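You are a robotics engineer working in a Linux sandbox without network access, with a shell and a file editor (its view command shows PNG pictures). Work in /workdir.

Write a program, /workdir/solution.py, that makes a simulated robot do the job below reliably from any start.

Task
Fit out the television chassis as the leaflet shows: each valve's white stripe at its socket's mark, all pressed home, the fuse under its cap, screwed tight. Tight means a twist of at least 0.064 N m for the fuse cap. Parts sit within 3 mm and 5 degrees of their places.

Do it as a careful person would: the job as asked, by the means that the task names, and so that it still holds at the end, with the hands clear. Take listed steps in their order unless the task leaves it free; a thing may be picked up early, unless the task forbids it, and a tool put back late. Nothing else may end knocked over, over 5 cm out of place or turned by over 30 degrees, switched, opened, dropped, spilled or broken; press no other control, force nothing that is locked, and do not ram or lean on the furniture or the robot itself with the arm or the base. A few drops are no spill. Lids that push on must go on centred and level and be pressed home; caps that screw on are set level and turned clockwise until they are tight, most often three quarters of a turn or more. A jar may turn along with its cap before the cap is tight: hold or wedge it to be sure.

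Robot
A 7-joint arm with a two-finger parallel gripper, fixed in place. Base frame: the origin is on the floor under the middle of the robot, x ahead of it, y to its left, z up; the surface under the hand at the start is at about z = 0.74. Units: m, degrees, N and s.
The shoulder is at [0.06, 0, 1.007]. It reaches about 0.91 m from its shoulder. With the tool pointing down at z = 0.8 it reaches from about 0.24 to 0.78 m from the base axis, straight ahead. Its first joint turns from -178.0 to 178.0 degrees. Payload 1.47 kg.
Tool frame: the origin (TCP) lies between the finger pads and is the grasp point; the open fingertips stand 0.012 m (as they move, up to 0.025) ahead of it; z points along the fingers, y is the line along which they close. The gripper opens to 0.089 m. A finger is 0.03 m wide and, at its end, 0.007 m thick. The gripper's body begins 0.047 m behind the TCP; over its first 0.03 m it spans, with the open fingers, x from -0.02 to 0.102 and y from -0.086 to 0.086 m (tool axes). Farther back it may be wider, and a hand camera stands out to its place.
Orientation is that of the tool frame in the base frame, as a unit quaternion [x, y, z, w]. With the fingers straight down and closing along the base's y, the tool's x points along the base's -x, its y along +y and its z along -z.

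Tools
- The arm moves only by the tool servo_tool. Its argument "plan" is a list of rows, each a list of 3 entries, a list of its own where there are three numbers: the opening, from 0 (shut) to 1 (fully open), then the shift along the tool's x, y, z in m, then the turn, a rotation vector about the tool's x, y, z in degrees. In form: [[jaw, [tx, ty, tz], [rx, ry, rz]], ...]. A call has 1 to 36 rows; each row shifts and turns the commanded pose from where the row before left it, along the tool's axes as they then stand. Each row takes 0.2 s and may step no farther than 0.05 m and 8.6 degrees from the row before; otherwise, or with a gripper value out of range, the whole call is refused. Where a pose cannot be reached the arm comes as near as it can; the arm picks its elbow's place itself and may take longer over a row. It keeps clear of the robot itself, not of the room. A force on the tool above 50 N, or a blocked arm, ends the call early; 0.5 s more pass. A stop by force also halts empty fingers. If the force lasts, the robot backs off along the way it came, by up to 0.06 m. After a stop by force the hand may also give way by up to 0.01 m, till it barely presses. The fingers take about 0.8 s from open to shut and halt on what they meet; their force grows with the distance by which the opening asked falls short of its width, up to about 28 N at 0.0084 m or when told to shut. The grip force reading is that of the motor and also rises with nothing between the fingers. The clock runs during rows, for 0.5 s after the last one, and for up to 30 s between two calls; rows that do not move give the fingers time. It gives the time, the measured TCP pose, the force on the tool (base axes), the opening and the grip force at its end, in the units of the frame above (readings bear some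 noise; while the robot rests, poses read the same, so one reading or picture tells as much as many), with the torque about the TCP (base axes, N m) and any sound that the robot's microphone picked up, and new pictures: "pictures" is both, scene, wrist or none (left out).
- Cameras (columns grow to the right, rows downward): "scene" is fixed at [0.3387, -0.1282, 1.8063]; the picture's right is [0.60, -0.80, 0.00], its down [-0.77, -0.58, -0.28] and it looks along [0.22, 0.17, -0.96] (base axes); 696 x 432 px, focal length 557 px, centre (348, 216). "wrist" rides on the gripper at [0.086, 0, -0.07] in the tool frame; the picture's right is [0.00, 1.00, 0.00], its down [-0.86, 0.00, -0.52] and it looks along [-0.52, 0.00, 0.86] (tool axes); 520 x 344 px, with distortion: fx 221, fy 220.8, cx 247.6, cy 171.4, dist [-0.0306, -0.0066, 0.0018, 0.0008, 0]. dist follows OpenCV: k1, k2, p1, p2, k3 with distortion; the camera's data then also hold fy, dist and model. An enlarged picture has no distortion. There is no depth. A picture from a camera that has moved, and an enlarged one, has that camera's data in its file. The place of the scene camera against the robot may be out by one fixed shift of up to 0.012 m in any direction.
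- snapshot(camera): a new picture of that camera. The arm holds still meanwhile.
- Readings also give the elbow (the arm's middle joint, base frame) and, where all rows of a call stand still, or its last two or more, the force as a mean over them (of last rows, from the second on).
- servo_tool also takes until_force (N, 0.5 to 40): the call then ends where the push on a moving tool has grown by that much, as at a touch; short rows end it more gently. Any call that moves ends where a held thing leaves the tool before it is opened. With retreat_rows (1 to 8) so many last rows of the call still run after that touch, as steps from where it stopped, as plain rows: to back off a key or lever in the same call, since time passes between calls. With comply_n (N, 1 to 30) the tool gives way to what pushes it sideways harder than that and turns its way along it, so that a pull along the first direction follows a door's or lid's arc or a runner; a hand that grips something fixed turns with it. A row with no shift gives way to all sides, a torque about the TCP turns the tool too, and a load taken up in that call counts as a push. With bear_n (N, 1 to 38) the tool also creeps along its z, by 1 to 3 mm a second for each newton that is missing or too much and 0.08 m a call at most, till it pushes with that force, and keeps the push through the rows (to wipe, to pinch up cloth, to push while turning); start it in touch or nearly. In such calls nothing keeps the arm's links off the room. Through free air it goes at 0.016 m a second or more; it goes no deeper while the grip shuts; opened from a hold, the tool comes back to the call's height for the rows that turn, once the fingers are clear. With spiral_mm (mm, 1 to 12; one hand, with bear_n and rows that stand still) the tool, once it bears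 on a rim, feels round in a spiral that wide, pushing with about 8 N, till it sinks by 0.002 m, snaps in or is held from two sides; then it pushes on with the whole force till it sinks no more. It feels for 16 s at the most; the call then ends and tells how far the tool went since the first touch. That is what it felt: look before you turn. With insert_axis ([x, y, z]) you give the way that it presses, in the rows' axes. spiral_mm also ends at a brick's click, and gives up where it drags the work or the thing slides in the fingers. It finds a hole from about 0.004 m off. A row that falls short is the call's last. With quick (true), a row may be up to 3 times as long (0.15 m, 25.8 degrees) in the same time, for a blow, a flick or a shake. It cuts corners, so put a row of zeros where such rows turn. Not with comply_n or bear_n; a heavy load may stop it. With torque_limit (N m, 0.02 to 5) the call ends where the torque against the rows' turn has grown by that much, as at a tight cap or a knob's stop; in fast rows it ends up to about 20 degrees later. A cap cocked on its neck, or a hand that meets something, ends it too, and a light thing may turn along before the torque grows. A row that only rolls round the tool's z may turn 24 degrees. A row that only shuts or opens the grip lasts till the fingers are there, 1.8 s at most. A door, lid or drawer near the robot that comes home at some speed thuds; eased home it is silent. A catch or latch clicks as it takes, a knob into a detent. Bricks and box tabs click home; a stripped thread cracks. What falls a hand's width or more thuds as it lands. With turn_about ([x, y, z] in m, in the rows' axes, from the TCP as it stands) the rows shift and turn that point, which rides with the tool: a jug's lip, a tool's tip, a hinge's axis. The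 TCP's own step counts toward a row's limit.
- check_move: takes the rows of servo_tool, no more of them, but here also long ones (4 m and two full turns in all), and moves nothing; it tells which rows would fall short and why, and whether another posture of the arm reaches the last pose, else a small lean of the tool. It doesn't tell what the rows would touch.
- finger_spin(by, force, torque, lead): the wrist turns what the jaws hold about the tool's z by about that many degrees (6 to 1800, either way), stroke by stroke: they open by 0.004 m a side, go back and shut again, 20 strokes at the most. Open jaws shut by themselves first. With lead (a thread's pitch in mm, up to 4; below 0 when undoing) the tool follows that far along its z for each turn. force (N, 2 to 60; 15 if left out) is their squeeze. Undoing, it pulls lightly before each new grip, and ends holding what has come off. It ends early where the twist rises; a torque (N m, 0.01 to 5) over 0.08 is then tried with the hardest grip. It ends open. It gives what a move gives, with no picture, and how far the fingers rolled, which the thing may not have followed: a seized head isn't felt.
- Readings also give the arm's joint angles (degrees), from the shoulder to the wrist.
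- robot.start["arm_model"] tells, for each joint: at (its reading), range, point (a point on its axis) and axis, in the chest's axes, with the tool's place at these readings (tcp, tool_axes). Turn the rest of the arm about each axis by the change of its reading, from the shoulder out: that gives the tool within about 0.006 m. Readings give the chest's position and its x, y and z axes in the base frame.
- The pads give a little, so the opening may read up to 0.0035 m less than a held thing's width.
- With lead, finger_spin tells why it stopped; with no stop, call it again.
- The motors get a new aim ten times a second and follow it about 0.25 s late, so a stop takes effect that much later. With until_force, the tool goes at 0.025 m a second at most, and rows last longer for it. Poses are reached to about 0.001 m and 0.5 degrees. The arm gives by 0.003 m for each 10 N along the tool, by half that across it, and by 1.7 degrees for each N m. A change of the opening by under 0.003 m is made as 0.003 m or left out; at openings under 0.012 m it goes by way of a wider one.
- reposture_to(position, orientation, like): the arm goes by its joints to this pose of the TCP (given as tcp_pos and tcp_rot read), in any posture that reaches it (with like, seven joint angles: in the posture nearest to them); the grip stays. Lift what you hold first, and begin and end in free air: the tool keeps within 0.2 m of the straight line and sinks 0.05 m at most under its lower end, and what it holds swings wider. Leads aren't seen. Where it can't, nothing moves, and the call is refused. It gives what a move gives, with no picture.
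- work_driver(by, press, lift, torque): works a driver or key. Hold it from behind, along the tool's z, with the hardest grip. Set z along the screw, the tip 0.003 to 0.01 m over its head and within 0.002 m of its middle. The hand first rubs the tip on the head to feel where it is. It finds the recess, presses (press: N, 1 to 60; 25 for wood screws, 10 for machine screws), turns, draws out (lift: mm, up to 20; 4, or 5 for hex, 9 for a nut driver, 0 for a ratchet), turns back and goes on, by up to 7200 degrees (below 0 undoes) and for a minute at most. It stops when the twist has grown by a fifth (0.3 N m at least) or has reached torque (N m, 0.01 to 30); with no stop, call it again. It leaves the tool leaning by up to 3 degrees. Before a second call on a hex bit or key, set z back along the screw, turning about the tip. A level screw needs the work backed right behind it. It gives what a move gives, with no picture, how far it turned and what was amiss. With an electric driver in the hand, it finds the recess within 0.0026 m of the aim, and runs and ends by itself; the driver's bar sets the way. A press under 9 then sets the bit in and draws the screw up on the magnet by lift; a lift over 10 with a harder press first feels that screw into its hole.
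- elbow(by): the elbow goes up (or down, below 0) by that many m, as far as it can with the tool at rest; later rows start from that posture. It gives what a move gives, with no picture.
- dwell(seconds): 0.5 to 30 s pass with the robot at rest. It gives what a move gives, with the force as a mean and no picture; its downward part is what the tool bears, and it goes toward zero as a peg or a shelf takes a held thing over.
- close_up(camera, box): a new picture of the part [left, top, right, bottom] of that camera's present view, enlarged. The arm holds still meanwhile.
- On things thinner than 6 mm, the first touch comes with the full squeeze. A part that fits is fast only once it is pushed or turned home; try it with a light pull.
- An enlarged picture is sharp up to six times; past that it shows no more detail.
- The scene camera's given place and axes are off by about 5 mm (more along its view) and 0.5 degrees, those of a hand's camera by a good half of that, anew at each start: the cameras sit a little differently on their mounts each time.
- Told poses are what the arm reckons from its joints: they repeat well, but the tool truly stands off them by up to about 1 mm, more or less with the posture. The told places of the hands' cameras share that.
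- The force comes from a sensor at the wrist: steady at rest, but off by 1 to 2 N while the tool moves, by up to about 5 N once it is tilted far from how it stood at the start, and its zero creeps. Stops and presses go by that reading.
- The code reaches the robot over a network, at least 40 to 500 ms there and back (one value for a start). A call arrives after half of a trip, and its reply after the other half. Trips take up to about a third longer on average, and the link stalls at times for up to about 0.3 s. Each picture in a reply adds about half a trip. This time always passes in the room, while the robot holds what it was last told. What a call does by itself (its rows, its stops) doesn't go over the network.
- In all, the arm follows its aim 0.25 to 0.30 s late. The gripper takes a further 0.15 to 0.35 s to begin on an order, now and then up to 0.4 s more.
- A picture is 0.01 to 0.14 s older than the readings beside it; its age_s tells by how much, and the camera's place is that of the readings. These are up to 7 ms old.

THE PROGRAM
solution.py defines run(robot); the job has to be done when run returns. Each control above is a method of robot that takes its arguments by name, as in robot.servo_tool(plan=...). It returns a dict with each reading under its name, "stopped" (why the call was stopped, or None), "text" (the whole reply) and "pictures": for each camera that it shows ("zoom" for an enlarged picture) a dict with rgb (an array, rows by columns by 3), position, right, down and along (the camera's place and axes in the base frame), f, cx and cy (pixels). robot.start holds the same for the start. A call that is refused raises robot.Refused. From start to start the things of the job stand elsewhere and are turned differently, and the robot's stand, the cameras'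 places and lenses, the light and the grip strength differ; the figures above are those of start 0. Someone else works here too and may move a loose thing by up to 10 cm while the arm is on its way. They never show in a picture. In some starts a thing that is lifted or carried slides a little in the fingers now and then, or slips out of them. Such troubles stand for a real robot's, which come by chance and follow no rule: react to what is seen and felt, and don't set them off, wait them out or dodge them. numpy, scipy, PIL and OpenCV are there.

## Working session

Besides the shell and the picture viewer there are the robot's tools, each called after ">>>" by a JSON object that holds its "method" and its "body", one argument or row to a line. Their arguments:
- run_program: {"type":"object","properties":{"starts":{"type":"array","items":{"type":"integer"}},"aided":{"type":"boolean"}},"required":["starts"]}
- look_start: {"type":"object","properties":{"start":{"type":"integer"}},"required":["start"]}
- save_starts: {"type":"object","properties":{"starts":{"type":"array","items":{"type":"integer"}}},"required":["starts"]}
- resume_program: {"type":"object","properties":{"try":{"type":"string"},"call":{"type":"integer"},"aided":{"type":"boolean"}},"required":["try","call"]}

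Start 0 reads:
clock: 0.0
tcp_pos: [0.3503, -0.3338, 1.0391]
tcp_rot: [0.0, 1.0, 0.0, 0.0]
wrist_force: [0.0, 0.0, 0.0]
ft_torque: [0.0, 0.0, 0.0]
grip_width: 0.0888
finger_force: 0.1
joint angles: [-48.8, -7.2, -0.2, 112.9, 0.0, 74.2, 131.0]
elbow: [0.0699, -0.012, 1.3041]
chest position: [0.0001, 0.0, 1.007]
chest axes: [[1.0, 0.0004, 0.0], [-0.0004, 1.0, 0.0], [0.0, 0.0, 1.0]]
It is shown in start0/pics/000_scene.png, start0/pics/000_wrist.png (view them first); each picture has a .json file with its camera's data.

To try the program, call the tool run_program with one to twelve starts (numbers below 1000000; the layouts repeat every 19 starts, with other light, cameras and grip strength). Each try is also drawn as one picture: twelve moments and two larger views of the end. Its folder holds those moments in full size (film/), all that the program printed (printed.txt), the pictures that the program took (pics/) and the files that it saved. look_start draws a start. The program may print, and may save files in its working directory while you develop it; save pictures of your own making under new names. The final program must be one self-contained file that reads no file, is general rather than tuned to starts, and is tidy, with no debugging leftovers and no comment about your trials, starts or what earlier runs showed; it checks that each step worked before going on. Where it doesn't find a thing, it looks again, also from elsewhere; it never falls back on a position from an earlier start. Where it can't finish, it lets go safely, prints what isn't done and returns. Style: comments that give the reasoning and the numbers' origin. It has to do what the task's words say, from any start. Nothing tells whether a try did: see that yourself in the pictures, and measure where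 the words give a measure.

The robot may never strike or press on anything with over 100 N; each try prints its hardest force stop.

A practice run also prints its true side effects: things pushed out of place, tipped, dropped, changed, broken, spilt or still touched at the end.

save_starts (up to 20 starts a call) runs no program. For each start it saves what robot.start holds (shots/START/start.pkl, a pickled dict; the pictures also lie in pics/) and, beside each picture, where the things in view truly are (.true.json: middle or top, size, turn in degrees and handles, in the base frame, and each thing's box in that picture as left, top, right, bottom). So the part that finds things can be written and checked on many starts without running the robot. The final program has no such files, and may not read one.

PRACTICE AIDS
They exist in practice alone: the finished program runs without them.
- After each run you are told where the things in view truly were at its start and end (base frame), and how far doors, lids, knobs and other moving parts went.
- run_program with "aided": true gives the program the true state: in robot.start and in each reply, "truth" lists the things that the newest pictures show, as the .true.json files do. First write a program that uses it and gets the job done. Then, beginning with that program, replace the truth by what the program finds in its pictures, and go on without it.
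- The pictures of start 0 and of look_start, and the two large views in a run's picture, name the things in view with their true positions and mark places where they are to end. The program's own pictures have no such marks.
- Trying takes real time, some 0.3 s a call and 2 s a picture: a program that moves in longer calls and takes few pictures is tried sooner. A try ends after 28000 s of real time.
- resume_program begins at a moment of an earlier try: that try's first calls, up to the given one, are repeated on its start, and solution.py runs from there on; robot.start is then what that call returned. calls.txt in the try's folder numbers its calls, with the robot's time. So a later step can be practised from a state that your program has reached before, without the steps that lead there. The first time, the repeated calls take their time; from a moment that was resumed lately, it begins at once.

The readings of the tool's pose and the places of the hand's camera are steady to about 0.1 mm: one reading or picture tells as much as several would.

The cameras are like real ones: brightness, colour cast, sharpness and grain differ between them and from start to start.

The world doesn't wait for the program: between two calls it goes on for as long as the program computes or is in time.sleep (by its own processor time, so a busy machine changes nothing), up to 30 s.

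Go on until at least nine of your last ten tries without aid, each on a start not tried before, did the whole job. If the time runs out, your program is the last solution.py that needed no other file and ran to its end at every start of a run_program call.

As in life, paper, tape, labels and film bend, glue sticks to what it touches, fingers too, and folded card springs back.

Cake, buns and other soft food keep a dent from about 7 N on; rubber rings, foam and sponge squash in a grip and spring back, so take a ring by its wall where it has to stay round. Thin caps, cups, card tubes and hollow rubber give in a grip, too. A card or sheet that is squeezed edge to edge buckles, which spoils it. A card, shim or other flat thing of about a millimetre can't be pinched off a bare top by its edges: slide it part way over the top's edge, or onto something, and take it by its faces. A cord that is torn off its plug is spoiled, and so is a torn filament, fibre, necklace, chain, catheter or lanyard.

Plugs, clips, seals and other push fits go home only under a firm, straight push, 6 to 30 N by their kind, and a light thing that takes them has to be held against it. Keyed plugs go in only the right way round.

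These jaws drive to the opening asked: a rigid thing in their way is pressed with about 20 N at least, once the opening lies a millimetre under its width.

```bash
cd /workdir; ls -laR . | head -50; cat start0/pics/*.json; nproc; python3 -c "import cv2, scipy, numpy; print(cv2.__version__, scipy.__version__, numpy.__version__)"
```

```text
.:
total 16
drwxr-xr-x  4 agent agent 4096 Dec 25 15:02 .
drwxr-xr-x 22 root  root  4096 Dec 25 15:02 ..
drwxr-xr-x  2 agent agent 4096 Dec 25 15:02 pics
drwxr-xr-x  3 agent agent 4096 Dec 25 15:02 start0

./pics:
total 8
drwxr-xr-x 2 agent agent 4096 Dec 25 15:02 .
drwxr-xr-x 4 agent agent 4096 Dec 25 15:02 ..

./start0:
total 12
drwxr-xr-x 3 agent agent 4096 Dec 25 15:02 .
drwxr-xr-x 4 agent agent 4096 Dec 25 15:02 ..
drwxr-xr-x 2 agent agent 4096 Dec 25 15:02 pics

./start0/pics:
total 676
drwxr-xr-x 2 agent agent   4096 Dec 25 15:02 .
drwxr-xr-x 3 agent agent   4096 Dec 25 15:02 ..
-rw-r--r-- 1 agent agent    198 Jan  1  1970 000_scene.json
-rw-r--r-- 1 agent agent 449072 Jan  1  1970 000_scene.png
-rw-r--r-- 1 agent agent    276 Jan  1  1970 000_wrist.json
-rw-r--r-- 1 agent agent 223322 Jan  1  1970 000_wrist.png
{"position": [0.3387, -0.1282, 1.8063], "right": [0.6015, -0.7989, 0.0], "down": [-0.7674, -0.5778, -0.2779], "along": [0.222, 0.1671, -0.9606], "f": 557.0, "cx": 348.0, "cy": 216.0, "age_s": 0.025}{"position": [0.2637, -0.3334, 1.1098], "right": [0.0003, 1.0, -0.0017], "down": [0.8562, 0.0006, 0.5167], "along": [0.5167, -0.0017, -0.8562], "f": 221.0, "cx": 247.6, "cy": 171.4, "fy": 220.8, "dist": [-0.0306, -0.0066, 0.0018, 0.0008, 0], "model": "radial", "age_s": 0.037}2
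4.12.0 1.16.1 2.3.5
```

View /workdir/start0/pics/000_scene.png

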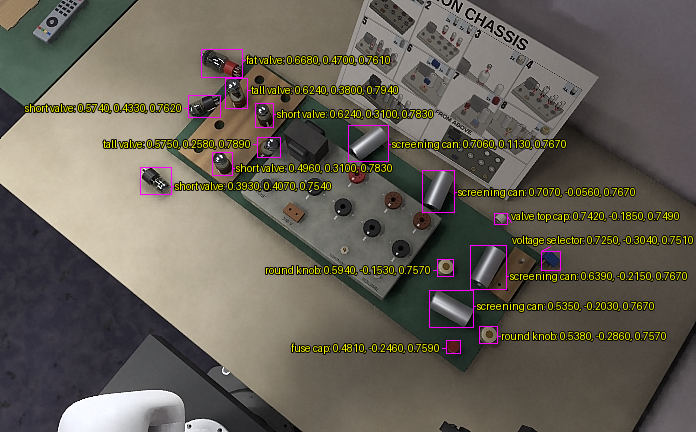

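View /workdir/start0/pics/000_wrist.png

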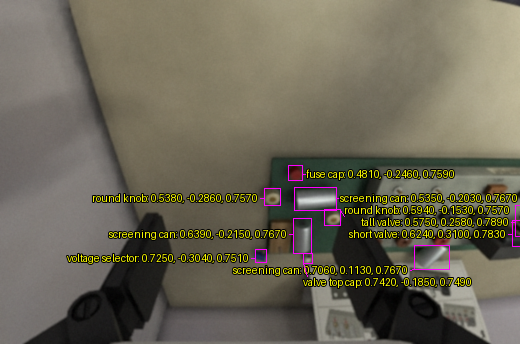

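>>> {"method": "save_starts", "body": {
  "starts": [0,1,2,3,4,5,6,7,8,9,10,11,12,13,14,15,16,17,18]
}}

```text
shots/0: start.pkl, pics/000_scene.true.json, pics/000_wrist.true.json
shots/1: start.pkl, pics/000_scene.true.json, pics/000_wrist.true.json
shots/2: start.pkl, pics/000_scene.true.json, pics/000_wrist.true.json
shots/3: start.pkl, pics/000_scene.true.json, pics/000_wrist.true.json
shots/4: start.pkl, pics/000_scene.true.json, pics/000_wrist.true.json
shots/5: start.pkl, pics/000_scene.true.json, pics/000_wrist.true.json
shots/6: start.pkl, pics/000_scene.true.json, pics/000_wrist.true.json
shots/7: start.pkl, pics/000_scene.true.json, pics/000_wrist.true.json
shots/8: start.pkl, pics/000_scene.true.json, pics/000_wrist.true.json
shots/9: start.pkl, pics/000_scene.true.json, pics/000_wrist.true.json
shots/10: start.pkl, pics/000_scene.true.json, pics/000_wrist.true.json
shots/11: start.pkl, pics/000_scene.true.json, pics/000_wrist.true.json
shots/12: start.pkl, pics/000_scene.true.json, pics/000_wrist.true.json
shots/13: start.pkl, pics/000_scene.true.json, pics/000_wrist.true.json
shots/14: start.pkl, pics/000_scene.true.json, pics/000_wrist.true.json
shots/15: start.pkl, pics/000_scene.true.json, pics/000_wrist.true.json
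shots/16: start.pkl, pics/000_scene.true.json, pics/000_wrist.true.json
shots/17: start.pkl, pics/000_scene.true.json, pics/000_wrist.true.json
shots/18: start.pkl, pics/000_scene.true.json, pics/000_wrist.true.json
```

>>> {"method": "look_start", "body": {
  "start": 1
}}

```text
clock: 0.0
tcp_pos: [0.4183, -0.3311, 1.0238]
tcp_rot: [0.0, 1.0, 0.0, -0.001]
wrist_force: [0.0, 0.0, 0.0]
ft_torque: [0.0, 0.0, 0.0]
grip_width: 0.0888
finger_force: 0.0
joint angles: [-70.0, 2.1, 27.8, 105.4, -1.1, 72.8, 138.0]
elbow: [0.102, -0.045, 1.2979]
chest position: [-0.0, 0.0001, 1.0071]
chest axes: [[1.0, 0.0004, 0.0], [-0.0004, 1.0, 0.0], [0.0, 0.0, 1.0]]
pictures: runs/002_start1/pics/000_scene.png, runs/002_start1/pics/000_wrist.png
```

```bash
cd /workdir; ls shots/0 shots/0/pics; cat shots/0/pics/000_scene.true.json; echo; python3 -c "
import pickle
d=pickle.load(open('shots/0/start.pkl','rb'))
for k,v in d.items():
    if k!='pictures': print(k,':',v)
print({k:{a:(b if a!='rgb' else b.shape) for a,b in v.items()} for k,v in d['pictures'].items()})
"
```

```text
shots/0:
pics
start.pkl

shots/0/pics:
000_scene.json
000_scene.png
000_scene.true.json
000_wrist.json
000_wrist.png
000_wrist.true.json
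{"time_s": 0.0, "things": [{"name": "short valve", "centre": [0.496, 0.31, 0.783], "size": [0.029, 0.029, 0.067], "yaw": -90.0, "tilt": 0, "foot_top_z": [0.75, 0.817], "box": [212, 152, 232, 175]}, {"name": "short valve", "centre": [0.574, 0.433, 0.762], "size": [0.029, 0.029, 0.067], "yaw": -145.0, "tilt": 94, "foot_top_z": [0.743, 0.781], "box": [188, 95, 220, 117]}, {"name": "short valve", "centre": [0.624, 0.31, 0.783], "size": [0.029, 0.029, 0.067], "yaw": -30.0, "tilt": 0, "foot_top_z": [0.75, 0.817], "box": [255, 103, 273, 127]}, {"name": "short valve", "centre": [0.393, 0.407, 0.754], "size": [0.029, 0.029, 0.067], "yaw": -1.0, "tilt": 92, "foot_top_z": [0.733, 0.776], "box": [140, 167, 171, 194]}, {"name": "tall valve", "centre": [0.575, 0.258, 0.789], "size": [0.029, 0.029, 0.089], "yaw": -75.0, "tilt": 25, "foot_top_z": [0.742, 0.836], "box": [257, 137, 280, 157]}, {"name": "tall valve", "centre": [0.624, 0.38, 0.794], "size": [0.029, 0.029, 0.089], "yaw": -90.0, "tilt": 0, "foot_top_z": [0.75, 0.839], "box": [225, 78, 247, 108]}, {"name": "fat valve", "centre": [0.668, 0.47, 0.761], "size": [0.038, 0.038, 0.098], "yaw": -174.0, "tilt": 93, "foot_top_z": [0.732, 0.79], "box": [201, 49, 242, 77]}, {"name": "screening can", "centre": [0.535, -0.203, 0.767], "size": [0.038, 0.038, 0.073], "yaw": 125.0, "tilt": 90, "foot_top_z": [0.748, 0.786], "box": [429, 290, 473, 327]}, {"name": "screening can", "centre": [0.639, -0.215, 0.767], "size": [0.038, 0.038, 0.073], "yaw": 175.0, "tilt": 90, "foot_top_z": [0.748, 0.786], "box": [470, 245, 506, 289]}, {"name": "screening can", "centre": [0.707, -0.056, 0.767], "size": [0.038, 0.038, 0.073], "yaw": 168.0, "tilt": 90, "foot_top_z": [0.748, 0.786], "box": [422, 170, 454, 212]}, {"name": "screening can", "centre": [0.706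, 0.113, 0.767], "size": [0.038, 0.038, 0.073], "yaw": 164.0, "tilt": 90, "foot_top_z": [0.748, 0.786], "box": [348, 125, 388, 161]}, {"name": "valve top cap", "centre": [0.742, -0.185, 0.749], "size": [0.018, 0.018, 0.016], "yaw": 81.0, "tilt": 86, "foot_top_z": [0.739, 0.758], "box": [494, 213, 507, 224]}, {"name": "round knob", "centre": [0.594, -0.153, 0.757], "size": [0.03, 0.03, 0.019], "yaw": 156.0, "tilt": 0, "foot_top_z": [0.748, 0.767], "box": [437, 259, 453, 276]}, {"name": "round knob", "centre": [0.538, -0.286, 0.757], "size": [0.03, 0.03, 0.019], "yaw": -55.0, "tilt": 0, "foot_top_z": [0.748, 0.767], "box": [479, 326, 497, 343]}, {"name": "voltage selector", "centre": [0.725, -0.304, 0.751], "size": [0.028, 0.014, 0.03], "yaw": 88.0, "tilt": 90, "foot_top_z": [0.74, 0.762], "box": [541, 251, 560, 270]}, {"name": "fuse cap", "centre": [0.481, -0.246, 0.759], "size": [0.022, 0.022, 0.022], "yaw": 72.0, "tilt": 0, "foot_top_z": [0.748, 0.77], "box": [446, 340, 460, 353]}]}
stopped : None
text : clock: 0.0
tcp_pos: [0.3503, -0.3338, 1.0391]
tcp_rot: [0.0, 1.0, 0.0, 0.0]
wrist_force: [0.0, 0.0, 0.0]
ft_torque: [0.0, 0.0, 0.0]
grip_width: 0.0888
finger_force: 0.1
joint angles: [-48.8, -7.2, -0.2, 112.9, 0.0, 74.2, 131.0]
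elbow: [0.0699, -0.012, 1.3041]
chest position: [0.0001, 0.0, 1.007]
chest axes: [[1.0, 0.0004, 0.0], [-0.0004, 1.0, 0.0], [0.0, 0.0, 1.0]]
clock : 0.0
tcp_pos : [0.3503, -0.3338, 1.0391]
tcp_rot : [0.0, 1.0, 0.0, 0.0]
wrist_force : [0.0, 0.0, 0.0]
ft_torque : [0.0, 0.0, 0.0]
grip_width : 0.0888
finger_force : 0.1
joint angles : [-48.8, -7.2, -0.2, 112.9, 0.0, 74.2, 131.0]
elbow : [0.0699, -0.012, 1.3041]
chest position : [0.0001, 0.0, 1.007]
chest axes : [[1.0, 0.0004, 0.0], [-0.0004, 1.0, 0.0], [0.0, 0.0, 1.0]]
arm_model : {'at': [-48.76, -7.16, -0.23, 112.88, -0.03, 74.23, 131.03], 'range': [[-175.0, 175.0], [-116.0, 118.0], [-175.0, 175.0], [-3.0, 181.0], [-175.0, 175.0], [-95.0, 178.0], [-175.0, 175.0]], 'point': [[0.06, 0.0, 0.0], [0.06, 0.0, 0.0], [0.0359, 0.0275, 0.2907], [0.0701, -0.0119, 0.2973], [0.3002, -0.2765, 0.2791], [0.3002, -0.2765, 0.2791], [0.3502, -0.3339, 0.1821]], 'axis': [[0.0, 0.0, 1.0], [0.7519, 0.6592, 0.0], [-0.0821, 0.0937, 0.9922], [0.7546, 0.6562, 0.0005], [0.6318, -0.7263, -0.2709], [0.7545, 0.6563, -0.0001], [0.0005, -0.0006, -1.0]], 'slides': [False, False, False, False, False, False, False], 'tcp': [0.3502, -0.334, 0.0323], 'tool_axes': [[-1.0, 0.0001, -0.0005], [0.0001, 1.0, -0.0006], [0.0005, -0.0006, -1.0]]}
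{'scene': {'position': array([ 0.3387, -0.1282,  1.8063]), 'right': array([ 0.6015, -0.7989,  0.    ]), 'down': array([-0.7674, -0.5778, -0.2779]), 'along': array([ 0.222 ,  0.1671, -0.9606]), 'f': 557.0, 'cx': 348.0, 'cy': 216.0, 'age_s': 0.025, 'rgb': (432, 696, 3)}, 'wrist': {'position': array([ 0.2637, -0.3334,  1.1098]), 'right': array([ 3.0e-04,  1.0e+00, -1.7e-03]), 'down': array([8.562e-01, 6.000e-04, 5.167e-01]), 'along': array([ 0.5167, -0.0017, -0.8562]), 'f': 221.0, 'cx': 247.6, 'cy': 171.4, 'fy': 220.8, 'dist': array([-0.0306, -0.0066,  0.0018,  0.0008,  0.    ]), 'model': 'radial', 'age_s': 0.037, 'rgb': (344, 520, 3)}}
```

View /workdir/runs/002_start1/pics/000_scene.png

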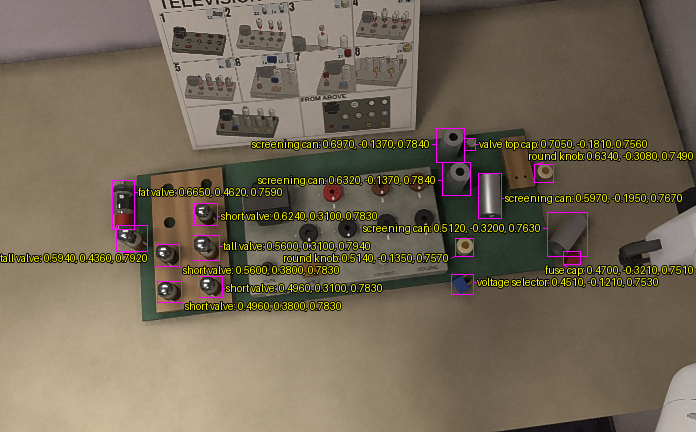

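```bash
cd /workdir; mkdir -p dev; cat > solution.py <<'EOF'
import numpy as np
from PIL import Image
def run(robot):
    print(robot.start.get('truth'))
    def cu(name, box):
        r = robot.close_up(camera='scene', box=box)
        z = r['pictures']['zoom']
        print(name, z['rgb'].shape, z['f'], z['cx'], z['cy'], r['clock'] if 'clock' in r else None)
        Image.fromarray(z['rgb']).save(name+'.png')
    cu('all', [150,0,430,160])
    cu('a', [150,0,290,70])
    cu('b', [280,0,430,70])
    cu('c', [160,50,300,140])
    cu('d', [290,40,430,140])
    cu('ch', [230,155,455,300])
    cu('rack', [100,160,250,320])
    cu('right', [420,120,600,300])
EOF
```

```text
(no output)
```

>>> {"method": "run_program", "body": {
  "starts": [1],
  "aided": true
}}

```text
start 1: the program ran to its end; ended at 2 s after 8 calls; force stops 0; side effects: none; picture: runs/003_start1/film.png
truly, at the start (base frame, m): short valve middle [0.496, 0.31, 0.783], turned -90.0 degrees; short valve middle [0.56, 0.38, 0.783], turned -90.0 degrees; short valve middle [0.624, 0.31, 0.783], turned -30.0 degrees; short valve middle [0.496, 0.38, 0.783], turned -90.0 degrees; tall valve middle [0.56, 0.31, 0.794], turned -140.0 degrees; tall valve middle [0.594, 0.436, 0.792], turned -20.0 degrees; fat valve middle [0.665, 0.462, 0.759], turned 89.0 degrees; screening can middle [0.512, -0.32, 0.763], turned -142.0 degrees; screening can middle [0.597, -0.195, 0.767], turned 167.0 degrees; screening can middle [0.632, -0.137, 0.784], turned -90.0 degrees; screening can middle [0.697, -0.137, 0.784], turned -90.0 degrees; valve top cap middle [0.705, -0.181, 0.756], turned -139.0 degrees; round knob middle [0.634, -0.308, 0.749], turned -85.0 degrees; round knob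 middle [0.514, -0.135, 0.757], turned 95.0 degrees; voltage selector middle [0.451, -0.121, 0.753], turned -152.0 degrees; fuse cap middle [0.47, -0.321, 0.751], turned -5.0 degrees
truly, at the end (base frame, m): cartridge fuse middle [0.687, -0.26, 0.764], turned -90.0 degrees; short valve middle [0.496, 0.31, 0.783], turned -90.0 degrees; short valve middle [0.56, 0.38, 0.783], turned -90.0 degrees; short valve middle [0.624, 0.31, 0.783], turned -30.0 degrees; short valve middle [0.496, 0.38, 0.783], turned -90.0 degrees; tall valve middle [0.56, 0.31, 0.794], turned -140.0 degrees; tall valve middle [0.594, 0.436, 0.792], turned -20.0 degrees; fat valve middle [0.665, 0.462, 0.759], turned 89.0 degrees; screening can middle [0.512, -0.32, 0.763], turned -142.0 degrees; screening can middle [0.597, -0.195, 0.767], turned 167.0 degrees; screening can middle [0.632, -0.137, 0.784], turned -90.0 degrees; screening can middle [0.697, -0.137, 0.784], turned -90.0 degrees; valve top cap middle [0.705, -0.181, 0.756], turned -139.0 degrees; round knob middle [0.634, -0.308, 0.749], turned -85.0 degrees; round knob middle [0.514, -0.135, 0.757], turned 95.0 degrees; voltage selector middle [0.451, -0.121, 0.753], turned -152.0 degrees
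17]}, {'name': 'short valve', 'centre': [0.56, 0.38, 0.783], 'size': [0.029, 0.029, 0.067], 'yaw': -90.0, 'tilt': 0, 'foot_top_z': [0.75, 0.817]}, {'name': 'short valve', 'centre': [0.624, 0.31, 0.783], 'size': [0.029, 0.029, 0.067], 'yaw': -30.0, 'tilt': 0, 'foot_top_z': [0.75, 0.817]}, {'name': 'short valve', 'centre': [0.496, 0.38, 0.783], 'size': [0.029, 0.029, 0.067], 'yaw': -90.0, 'tilt': 0, 'foot_top_z': [0.75, 0.817]}, {'name': 'tall valve', 'centre': [0.56, 0.31, 0.794], 'size': [0.029, 0.029, 0.089], 'yaw': -140.0, 'tilt': 0, 'foot_top_z': [0.75, 0.839]}, {'name': 'tall valve', 'centre': [0.594, 0.436, 0.792], 'size': [0.029, 0.029, 0.089], 'yaw': -20.0, 'tilt': 0, 'foot_top_z': [0.748, 0.837]}, {'name': 'fat valve', 'centre': [0.665, 0.462, 0.759], 'size': [0.038, 0.038, 0.098], 'yaw': 89.0, 'tilt': 90, 'foot_top_z': [0.734, 0.784]}, {'name': 'screening can', 'centre': [0.512, -0.32, 0.763], 'size': [0.038, 0.038, 0.073], 'yaw': -142.0, 'tilt': 96, 'foot_top_z': [0.733, 0.793]}, {'name': 'screening can', 'centre': [0.597, -0.195, 0.767], 'size': [0.038, 0.038, 0.073], 'yaw': 167.0, 'tilt': 90, 'foot_top_z': [0.748, 0.786]}, {'name': 'screening can', 'centre': [0.632, -0.137, 0.784], 'size': [0.038, 0.038, 0.073], 'yaw': -90.0, 'tilt': 0, 'foot_top_z': [0.748, 0.821]}, {'name': 'screening can', 'centre': [0.697, -0.137, 0.784], 'size': [0.038, 0.038, 0.073], 'yaw': -90.0, 'tilt': 0, 'foot_top_z': [0.748, 0.821]}, {'name': 'valve top cap', 'centre': [0.705, -0.181, 0.756], 'size': [0.018, 0.018, 0.016], 'yaw': -139.0, 'tilt': 0, 'foot_top_z': [0.748, 0.764]}, {'name': 'round knob', 'centre': [0.634, -0.308, 0.749], 'size': [0.03, 0.03, 0.019], 'yaw': -85.0, 'tilt': 0, 'foot_top_z': [0.74, 0.759]}, {'name': 'round knob', 'centre': [0.514, -0.135, 0.757], 'size':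 [0.03, 0.03, 0.019], 'yaw': 95.0, 'tilt': 0, 'foot_top_z': [0.748, 0.767]}, {'name': 'voltage selector', 'centre': [0.451, -0.121, 0.753], 'size': [0.028, 0.014, 0.03], 'yaw': -152.0, 'tilt': 99, 'foot_top_z': [0.74, 0.766]}, {'name': 'fuse cap', 'centre': [0.47, -0.321, 0.751], 'size': [0.022, 0.022, 0.022], 'yaw': -5.0, 'tilt': 89, 'foot_top_z': [0.735, 0.767]}]
all (432, 696, 3) 1475.2 492.2 536.9 None
a (432, 696, 3) 2950.3 984.3 1073.8 None
b (432, 696, 3) 2753.6 315.5 1002.2 None
c (432, 696, 3) 2848.6 914.4 796.8 None
d (432, 696, 3) 2563.7 296.2 760.3 None
ch (432, 696, 3) 1768.1 364.4 181.7 None
rack (432, 696, 3) 1602.3 815.1 151.2 None
right (432, 696, 3) 1424.3 -40.8 230.4 None
```

```bash
cd /workdir; ls -R runs/003_start1; cat runs/003_start1/calls.txt
```

```text
runs/003_start1:
a.png
all.png
b.png
c.png
calls.txt
ch.png
d.png
film
film.png
pics
printed.txt
rack.png
right.png
solution.py

runs/003_start1/film:
00_0s.png
01_0s.png
02_0s.png
03_0s.png
04_0s.png
05_0s.png
06_2s.png
07_2s.png
08_2s.png
09_2s.png
10_2s.png
11_2s.png

runs/003_start1/pics:
000_scene.json
000_scene.png
000_wrist.json
000_wrist.png
001_zoom.json
001_zoom.png
002_zoom.json
002_zoom.png
003_zoom.json
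003_zoom.png
004_zoom.json
004_zoom.png
005_zoom.json
005_zoom.png
006_zoom.json
006_zoom.png
007_zoom.json
007_zoom.png
008_zoom.json
008_zoom.png
1 0.1 s close_up
2 0.3 s close_up
3 0.6 s close_up
4 0.8 s close_up
5 1.1 s close_up
6 1.3 s close_up
7 1.6 s close_up
8 1.9 s close_up
```

View /workdir/runs/003_start1/all.png

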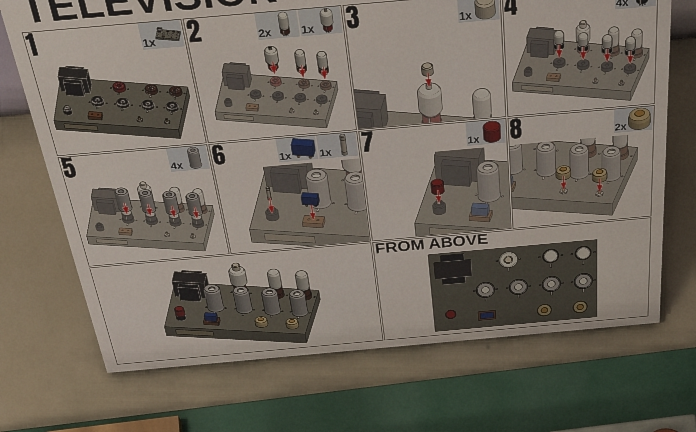

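View /workdir/runs/003_start1/a.png

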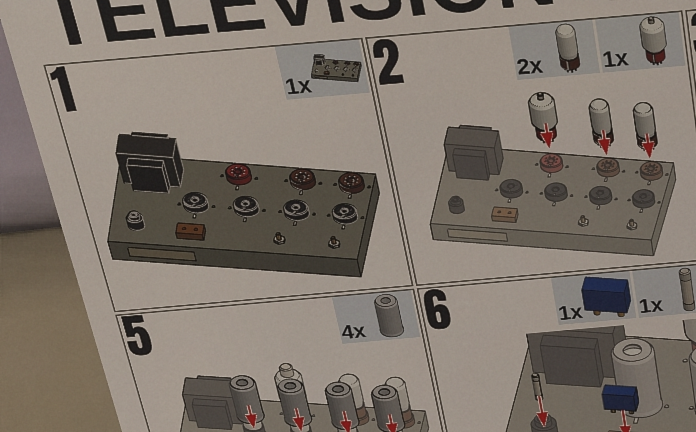

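View /workdir/runs/003_start1/b.png

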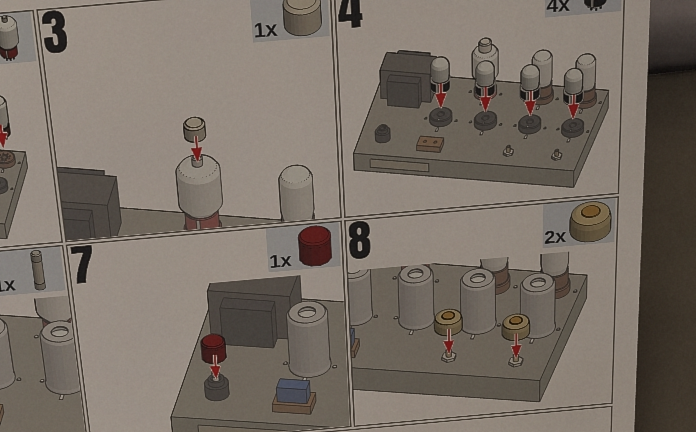

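View /workdir/runs/003_start1/c.png

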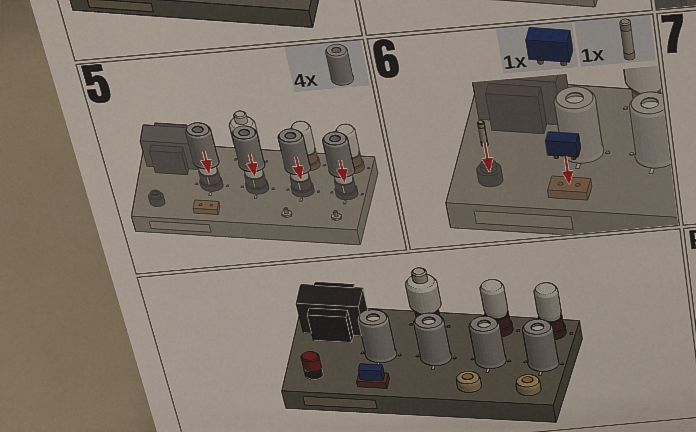

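View /workdir/runs/003_start1/d.png

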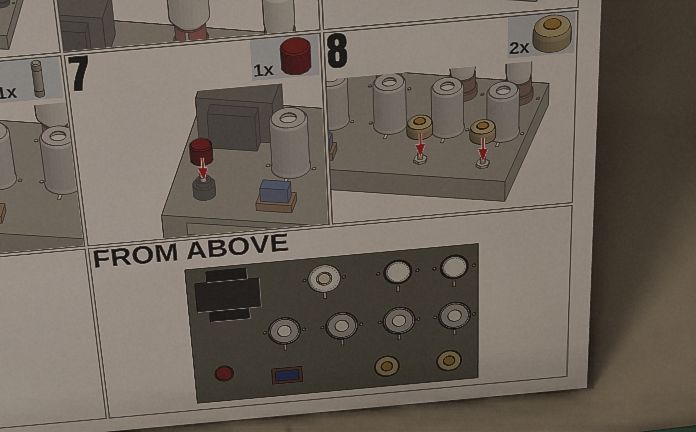

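View /workdir/runs/003_start1/ch.png

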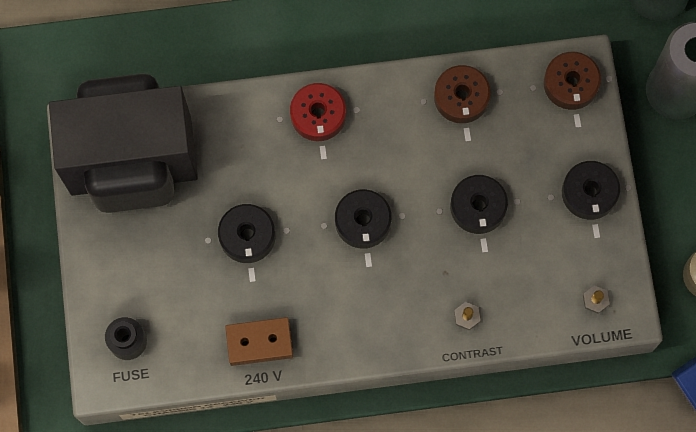

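View /workdir/runs/003_start1/rack.png

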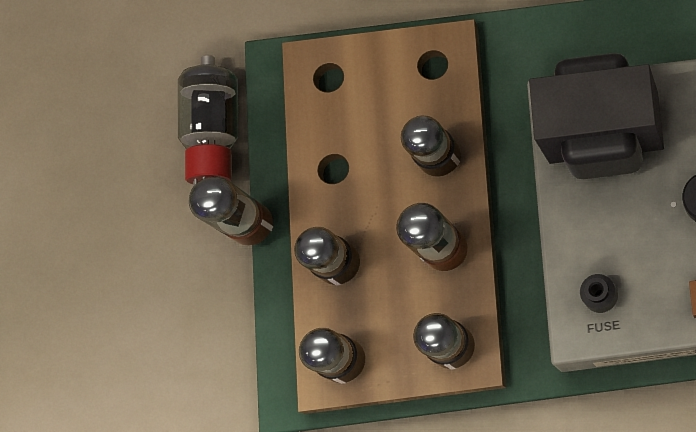

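View /workdir/runs/003_start1/right.png

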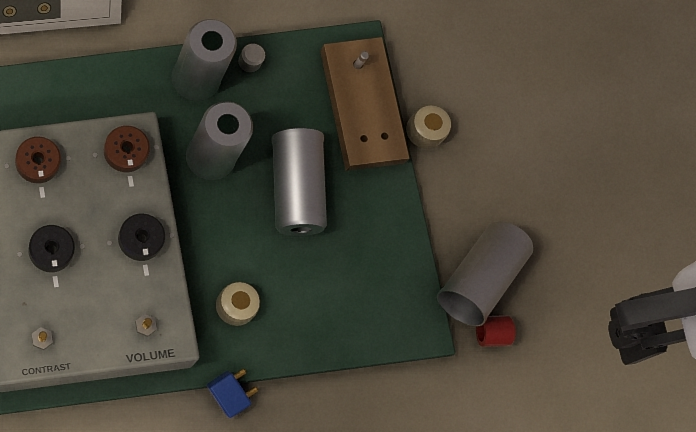

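View /workdir/runs/003_start1/film.png

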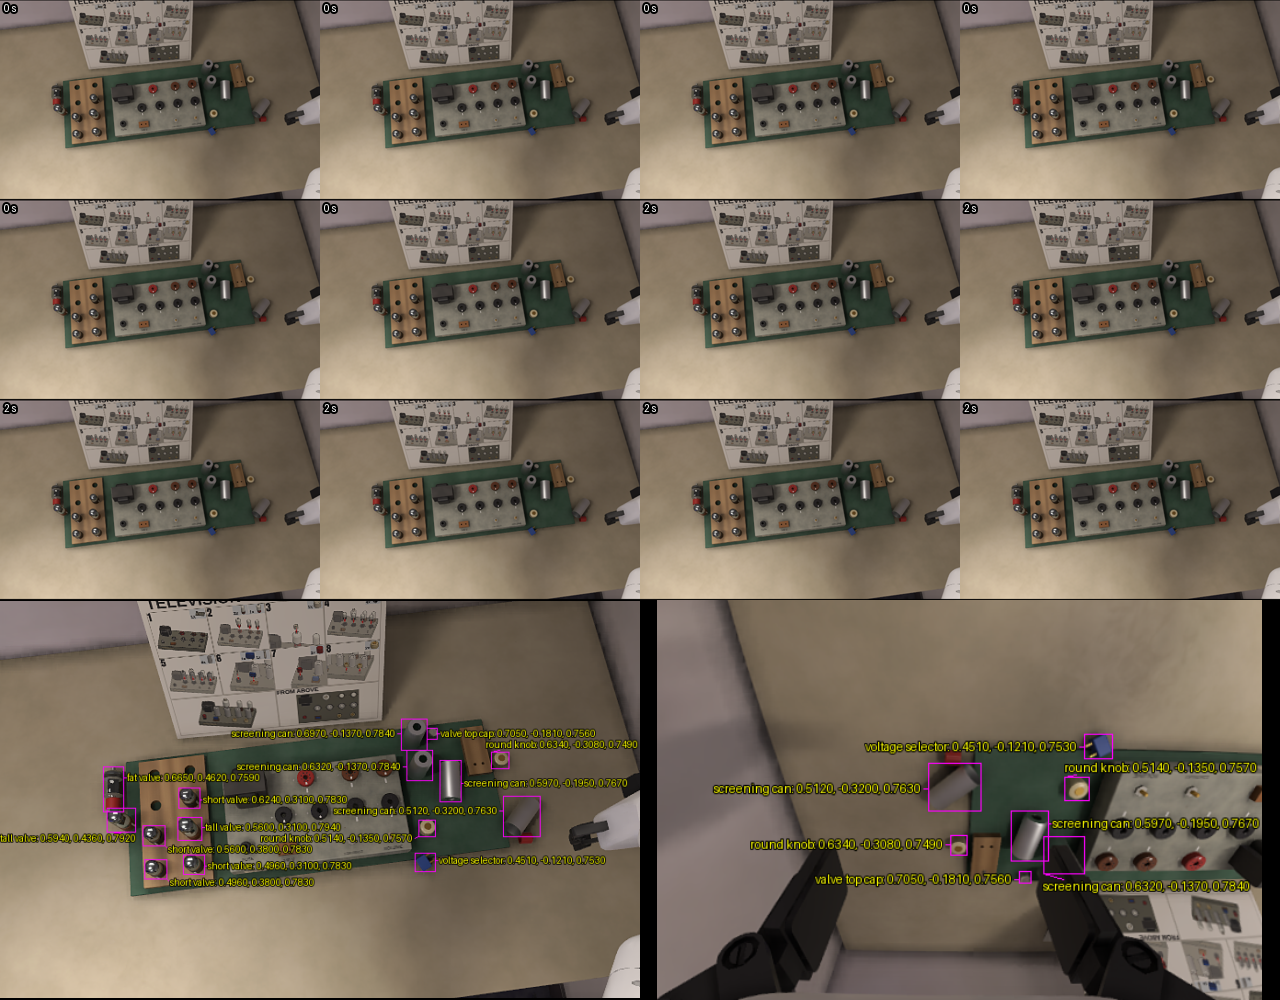

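```bash
cd /workdir; python3 -c "
import json,pickle
for s in range(19):
    d=pickle.load(open(f'shots/{s}/start.pkl','rb'))
    print('== start',s,d['tcp_pos'],d['chest position'],d['pictures']['scene']['position'],d['pictures']['scene']['f'],d['pictures']['scene']['rgb'].shape, d['pictures']['wrist']['f'])
    t=json.load(open(f'shots/{s}/pics/000_scene.true.json'))['things']
    print('; '.join(f\"{x['name'].split()[0][:5]}{x['name'].split()[-1][:1]} {x['centre'][0]:.3f},{x['centre'][1]:.3f},{x['centre'][2]:.3f} t{x['tilt']}\" for x in t), len(t))
"
```

```text
== start 0 [0.3503, -0.3338, 1.0391] [0.0001, 0.0, 1.007] [ 0.3387 -0.1282  1.8063] 557.0 (432, 696, 3) 221.0
shortv 0.496,0.310,0.783 t0; shortv 0.574,0.433,0.762 t94; shortv 0.624,0.310,0.783 t0; shortv 0.393,0.407,0.754 t92; tallv 0.575,0.258,0.789 t25; tallv 0.624,0.380,0.794 t0; fatv 0.668,0.470,0.761 t93; screec 0.535,-0.203,0.767 t90; screec 0.639,-0.215,0.767 t90; screec 0.707,-0.056,0.767 t90; screec 0.706,0.113,0.767 t90; valvec 0.742,-0.185,0.749 t86; roundk 0.594,-0.153,0.757 t0; roundk 0.538,-0.286,0.757 t0; voltas 0.725,-0.304,0.751 t90; fusec 0.481,-0.246,0.759 t0 16
== start 1 [0.4183, -0.3311, 1.0238] [-0.0, 0.0001, 1.0071] [0.3079 0.099  1.7979] 593.5 (432, 696, 3) 221.0
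shortv 0.496,0.310,0.783 t0; shortv 0.560,0.380,0.783 t0; shortv 0.624,0.310,0.783 t0; shortv 0.496,0.380,0.783 t0; tallv 0.560,0.310,0.794 t0; tallv 0.594,0.436,0.792 t0; fatv 0.665,0.462,0.759 t90; screec 0.512,-0.320,0.763 t96; screec 0.597,-0.195,0.767 t90; screec 0.632,-0.137,0.784 t0; screec 0.697,-0.137,0.784 t0; valvec 0.705,-0.181,0.756 t0; roundk 0.634,-0.308,0.749 t0; roundk 0.514,-0.135,0.757 t0; voltas 0.451,-0.121,0.753 t99; fusec 0.470,-0.321,0.751 t89 16
== start 2 [0.5308, -0.0159, 1.0391] [0.0001, -0.0001, 1.007] [ 0.3086 -0.1662  1.8072] 580.4 (432, 696, 3) 221.0
cartrf 0.687,-0.360,0.764 t0; shortv 0.496,0.210,0.783 t0; shortv 0.574,0.332,0.762 t92; shortv 0.624,0.210,0.783 t0; shortv 0.473,0.407,0.754 t92; tallv 0.560,0.210,0.794 t0; tallv 0.626,0.328,0.792 t0; fatv 0.757,0.229,0.758 t90; screec 0.482,-0.231,0.767 t90; screec 0.604,-0.316,0.767 t90; screec 0.632,-0.237,0.784 t0; screec 0.705,-0.170,0.767 t90; valvec 0.709,-0.307,0.756 t0; roundk 0.683,-0.405,0.753 t17; roundk 0.462,-0.350,0.757 t0; voltas 0.566,-0.382,0.755 t90 16
== start 3 [0.4473, 0.2754, 1.0809] [0.0, -0.0001, 1.0068] [ 0.1329 -0.1879  2.0801] 593.5 (432, 696, 3) 221.0
cartrf 0.687,-0.260,0.764 t0; shortv 0.496,0.310,0.783 t0; shortv 0.528,0.435,0.762 t92; shortv 0.624,0.310,0.783 t0; shortv 0.475,0.464,0.758 t81; tallv 0.560,0.310,0.794 t0; tallv 0.626,0.459,0.759 t82; fatv 0.748,0.405,0.758 t90; screec 0.545,-0.203,0.767 t90; screec 0.579,-0.306,0.764 t98; screec 0.707,0.022,0.767 t90; screec 0.676,-0.134,0.767 t90; valvec 0.763,-0.194,0.748 t180; roundk 0.614,-0.214,0.757 t0; roundk 0.666,-0.304,0.749 t0; voltas 0.726,-0.278,0.755 t90 16
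== start 4 [0.3818, 0.0866, 1.0671] [-0.0, -0.0002, 1.007] [0.1554 0.0335 2.1441] 593.5 (432, 696, 3) 221.0
shortv 0.496,0.310,0.783 t0; shortv 0.529,0.459,0.758 t102; shortv 0.624,0.310,0.783 t0; shortv 0.496,0.380,0.783 t0; tallv 0.560,0.310,0.794 t0; tallv 0.624,0.380,0.794 t0; fatv 0.650,0.460,0.761 t93; screec 0.555,-0.284,0.767 t90; screec 0.631,-0.203,0.767 t90; screec 0.715,-0.051,0.767 t90; screec 0.705,0.105,0.767 t90; valvec 0.692,-0.197,0.756 t0; roundk 0.738,-0.211,0.754 t21; roundk 0.478,-0.161,0.757 t0; voltas 0.696,-0.304,0.751 t90; fusec 0.494,-0.281,0.759 t0 16
== start 5 [0.3969, 0.2402, 1.0823] [0.0, 0.0, 1.007] [ 0.3145 -0.0141  1.8394] 499.2 (432, 696, 3) 221.0
cartrf 0.687,-0.260,0.764 t0; shortv 0.496,0.310,0.783 t0; shortv 0.544,0.430,0.762 t92; shortv 0.624,0.310,0.783 t0; shortv 0.422,0.543,0.754 t92; tallv 0.564,0.375,0.794 t0; tallv 0.634,0.495,0.754 t90; fatv 0.688,0.527,0.758 t90; screec 0.562,-0.137,0.784 t0; screec 0.570,-0.284,0.767 t90; screec 0.712,-0.081,0.767 t90; screec 0.702,0.057,0.767 t90; valvec 0.670,-0.227,0.756 t0; roundk 0.449,-0.182,0.755 t26; roundk 0.537,-0.208,0.757 t0; voltas 0.738,-0.271,0.749 t97 16
== start 6 [0.3812, 0.0904, 1.06] [-0.0, 0.0001, 1.007] [0.2734 0.0483 1.8695] 593.5 (432, 696, 3) 221.0
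shortv 0.496,0.310,0.783 t0; shortv 0.520,0.428,0.762 t92; shortv 0.624,0.310,0.783 t0; shortv 0.399,0.427,0.754 t92; tallv 0.560,0.310,0.794 t0; tallv 0.624,0.380,0.794 t0; fatv 0.654,0.473,0.759 t90; screec 0.715,-0.308,0.759 t90; screec 0.482,-0.206,0.767 t90; screec 0.606,-0.138,0.767 t90; screec 0.705,-0.009,0.767 t90; valvec 0.664,-0.185,0.756 t0; roundk 0.513,-0.142,0.757 t0; roundk 0.571,-0.297,0.755 t26; voltas 0.489,-0.298,0.749 t98; fusec 0.492,-0.258,0.759 t0 16
== start 7 [0.2773, -0.2576, 1.0386] [-0.0, 0.0001, 1.007] [0.2143 0.0315 1.7692] 593.5 (432, 696, 3) 221.0
shortv 0.383,0.303,0.754 t92; shortv 0.596,0.500,0.754 t92; shortv 0.624,0.310,0.783 t0; shortv 0.471,0.431,0.762 t93; tallv 0.560,0.310,0.794 t0; tallv 0.624,0.380,0.794 t0; fatv 0.678,0.434,0.766 t90; screec 0.696,-0.183,0.767 t90; screec 0.545,-0.166,0.767 t90; screec 0.701,0.042,0.767 t90; screec 0.706,-0.094,0.767 t90; valvec 0.746,-0.232,0.749 t87; roundk 0.492,-0.137,0.757 t0; roundk 0.479,-0.232,0.757 t0; voltas 0.581,-0.257,0.755 t90; fusec 0.489,-0.310,0.751 t89 16
== start 8 [0.3314, -0.3129, 1.1039] [0.0, 0.0, 1.0069] [ 0.3015 -0.088   1.8144] 593.5 (432, 696, 3) 221.0
shortv 0.412,0.151,0.754 t92; shortv 0.549,0.364,0.754 t93; shortv 0.624,0.210,0.783 t0; shortv 0.502,0.359,0.758 t80; tallv 0.560,0.210,0.794 t0; tallv 0.650,0.349,0.760 t100; fatv 0.718,0.371,0.758 t90; screec 0.562,-0.237,0.784 t0; screec 0.629,-0.309,0.767 t90; screec 0.632,-0.237,0.784 t0; screec 0.697,-0.237,0.784 t0; valvec 0.692,-0.297,0.756 t0; roundk 0.492,-0.237,0.757 t0; roundk 0.594,-0.400,0.754 t21; voltas 0.687,-0.410,0.747 t90; fusec 0.476,-0.356,0.759 t0 16
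== start 9 [0.3782, 0.102, 1.1036] [0.0001, 0.0, 1.007] [0.3001 0.06   1.7862] 593.5 (432, 696, 3) 221.0
shortv 0.471,0.370,0.754 t92; shortv 0.610,0.430,0.783 t0; shortv 0.674,0.360,0.783 t0; shortv 0.391,0.474,0.754 t92; tallv 0.610,0.360,0.794 t0; tallv 0.680,0.482,0.763 t90; fatv 0.767,0.483,0.766 t90; screec 0.612,-0.087,0.784 t0; screec 0.658,-0.154,0.767 t90; screec 0.682,-0.087,0.784 t0; screec 0.762,-0.002,0.767 t90; valvec 0.761,-0.135,0.756 t0; roundk 0.542,-0.087,0.757 t0; roundk 0.526,-0.140,0.757 t0; voltas 0.631,-0.212,0.755 t90; fusec 0.546,-0.253,0.751 t0 16
== start 10 [0.4086, -0.0979, 1.0552] [-0.0001, -0.0002, 1.007] [ 0.2325 -0.1182  1.7972] 534.3 (432, 696, 3) 221.0
shortv 0.466,0.167,0.762 t95; shortv 0.564,0.382,0.754 t92; shortv 0.624,0.210,0.783 t0; shortv 0.491,0.438,0.754 t92; tallv 0.560,0.210,0.794 t0; tallv 0.648,0.329,0.763 t90; fatv 0.743,0.334,0.761 t94; screec 0.562,-0.237,0.784 t0; screec 0.554,-0.387,0.767 t90; screec 0.705,-0.095,0.767 t90; screec 0.697,-0.237,0.784 t0; valvec 0.718,-0.326,0.756 t0; roundk 0.656,-0.286,0.757 t0; roundk 0.547,-0.288,0.757 t0; voltas 0.588,-0.290,0.755 t90; fusec 0.492,-0.358,0.759 t0 16
== start 11 [0.4475, -0.1177, 1.0405] [-0.0, 0.0001, 1.007] [ 0.1749 -0.1715  2.1281] 593.5 (432, 696, 3) 221.0
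shortv 0.496,0.310,0.783 t0; shortv 0.560,0.380,0.783 t0; shortv 0.624,0.310,0.783 t0; shortv 0.503,0.434,0.762 t92; tallv 0.560,0.310,0.794 t0; tallv 0.660,0.524,0.755 t90; fatv 0.710,0.466,0.762 t79; screec 0.494,-0.165,0.767 t90; screec 0.562,-0.267,0.767 t90; screec 0.712,-0.081,0.767 t90; screec 0.709,0.049,0.767 t90; valvec 0.679,-0.160,0.756 t0; roundk 0.733,-0.216,0.756 t30; roundk 0.669,-0.309,0.749 t0; voltas 0.663,-0.199,0.755 t90; fusec 0.467,-0.218,0.759 t0 16
== start 12 [0.4187, -0.0968, 1.1084] [-0.0001, 0.0, 1.0069] [0.1244 0.6827 1.5737] 465.1 (432, 696, 3) 221.0
shortv 0.496,0.310,0.783 t0; shortv 0.584,0.480,0.754 t92; shortv 0.624,0.310,0.783 t0; shortv 0.491,0.479,0.754 t92; tallv 0.560,0.310,0.794 t0; tallv 0.624,0.380,0.794 t0; fatv 0.658,0.524,0.759 t90; screec 0.561,-0.273,0.767 t90; screec 0.846,-0.295,0.760 t90; screec 0.632,-0.137,0.784 t0; screec 0.697,-0.137,0.784 t0; valvec 0.723,-0.211,0.756 t0; roundk 0.619,-0.205,0.757 t0; roundk 0.529,-0.212,0.757 t0; voltas 0.461,-0.149,0.755 t90; fusec 0.492,-0.258,0.759 t0 16
== start 13 [0.4098, -0.3127, 1.053] [0.0004, 0.0, 1.007] [0.156  0.0701 1.8388] 593.5 (432, 696, 3) 221.0
shortv 0.402,0.324,0.754 t92; shortv 0.515,0.469,0.754 t92; shortv 0.624,0.310,0.783 t0; shortv 0.470,0.424,0.762 t94; tallv 0.560,0.310,0.794 t0; tallv 0.612,0.529,0.755 t90; fatv 0.688,0.464,0.760 t94; screec 0.562,-0.137,0.784 t0; screec 0.335,-0.117,0.760 t90; screec 0.703,-0.077,0.767 t90; screec 0.697,-0.137,0.784 t0; valvec 0.692,-0.197,0.756 t0; roundk 0.540,-0.274,0.757 t0; roundk 0.617,-0.189,0.757 t0; voltas 0.690,-0.310,0.749 t63; fusec 0.492,-0.277,0.759 t0 16
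== start 14 [0.3823, 0.1704, 1.0237] [0.0004, 0.0001, 1.0069] [ 0.2959 -0.0962  1.7789] 548.7 (432, 696, 3) 221.0
cartrf 0.737,-0.310,0.764 t0; shortv 0.546,0.260,0.783 t0; shortv 0.598,0.410,0.754 t92; shortv 0.674,0.260,0.783 t0; shortv 0.560,0.382,0.762 t92; tallv 0.610,0.260,0.794 t0; tallv 0.674,0.330,0.794 t0; fatv 0.852,0.378,0.759 t90; screec 0.612,-0.187,0.784 t0; screec 0.588,-0.315,0.767 t90; screec 0.682,-0.187,0.784 t0; screec 0.751,-0.112,0.767 t90; valvec 0.744,-0.223,0.756 t0; roundk 0.542,-0.187,0.757 t0; roundk 0.717,-0.359,0.749 t0; voltas 0.621,-0.247,0.755 t90 16
== start 15 [0.446, 0.0262, 1.0607] [0.0, 0.0001, 1.0071] [ 0.3066 -0.0421  1.8209] 593.5 (432, 696, 3) 221.0
cartrf 0.687,-0.360,0.764 t0; shortv 0.496,0.210,0.783 t0; shortv 0.605,0.397,0.754 t92; shortv 0.624,0.210,0.783 t0; shortv 0.431,0.247,0.754 t93; tallv 0.560,0.210,0.794 t0; tallv 0.624,0.280,0.794 t0; fatv 0.688,0.280,0.799 t0; screec 0.562,-0.237,0.784 t0; screec 0.614,-0.419,0.759 t90; screec 0.712,-0.171,0.767 t90; screec 0.668,-0.236,0.767 t90; valvec 0.722,-0.325,0.756 t0; roundk 0.451,-0.226,0.755 t31; roundk 0.636,-0.306,0.757 t0; voltas 0.543,-0.358,0.755 t90 16
== start 16 [0.4764, -0.153, 1.0171] [0.0001, -0.0, 1.0071] [0.2886 0.1589 1.8063] 466.8 (432, 696, 3) 221.0
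cartrf 0.687,-0.310,0.764 t0; shortv 0.358,0.247,0.754 t92; shortv 0.560,0.330,0.783 t0; shortv 0.624,0.260,0.783 t0; shortv 0.541,0.387,0.762 t92; tallv 0.560,0.260,0.794 t0; tallv 0.628,0.408,0.760 t99; fatv 0.688,0.330,0.799 t0; screec 0.519,-0.182,0.767 t90; screec 0.448,-0.332,0.765 t79; screec 0.632,-0.187,0.784 t0; screec 0.700,-0.055,0.767 t90; valvec 0.708,-0.243,0.756 t0; roundk 0.450,-0.197,0.755 t26; roundk 0.620,-0.261,0.757 t0; voltas 0.590,-0.327,0.755 t90 16
== start 17 [0.4636, -0.059, 1.0692] [-0.0, -0.0001, 1.0069] [ 0.1667 -0.1235  2.1258] 593.5 (432, 696, 3) 221.0
shortv 0.496,0.310,0.783 t0; shortv 0.560,0.380,0.783 t0; shortv 0.624,0.310,0.783 t0; shortv 0.554,0.556,0.754 t92; tallv 0.560,0.310,0.794 t0; tallv 0.624,0.380,0.794 t0; fatv 0.688,0.380,0.799 t0; screec 0.567,-0.292,0.767 t104; screec 0.608,-0.195,0.767 t90; screec 0.632,-0.137,0.784 t0; screec 0.697,-0.137,0.784 t0; valvec 0.662,-0.192,0.756 t0; roundk 0.484,-0.148,0.757 t0; roundk 0.509,-0.226,0.757 t0; voltas 0.628,-0.304,0.751 t88; fusec 0.430,-0.286,0.751 t89 16
== start 18 [0.4296, 0.0882, 1.0203] [-0.0001, 0.0, 1.0069] [ 0.3372 -0.0752  1.7855] 481.5 (432, 696, 3) 221.0
cartrf 0.737,-0.260,0.764 t0; shortv 0.546,0.310,0.783 t0; shortv 0.610,0.380,0.783 t0; shortv 0.674,0.310,0.783 t0; shortv 0.565,0.520,0.754 t92; tallv 0.610,0.310,0.794 t0; tallv 0.624,0.494,0.755 t90; fatv 0.710,0.434,0.767 t90; screec 0.612,-0.137,0.784 t0; screec 0.614,-0.279,0.767 t90; screec 0.682,-0.137,0.784 t0; screec 0.757,-0.011,0.767 t90; valvec 0.740,-0.219,0.756 t0; roundk 0.536,-0.305,0.749 t0; roundk 0.554,-0.145,0.757 t0; voltas 0.611,-0.222,0.755 t90 16
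```

```bash
cd /workdir; python3 -c "
import pickle, numpy as np
from PIL import Image
ims=[Image.fromarray(pickle.load(open(f'shots/{s}/start.pkl','rb'))['pictures']['scene']['rgb']) for s in range(19)]
for k in range(0,19,6):
    sub=ims[k:k+6]
    W=Image.new('RGB',(696*2,432*3))
    for i,im in enumerate(sub): W.paste(im,((i%2)*696,(i//2)*432))
    W.save(f'dev/m{k//6}.png')
"
```

```text
(no output)
```

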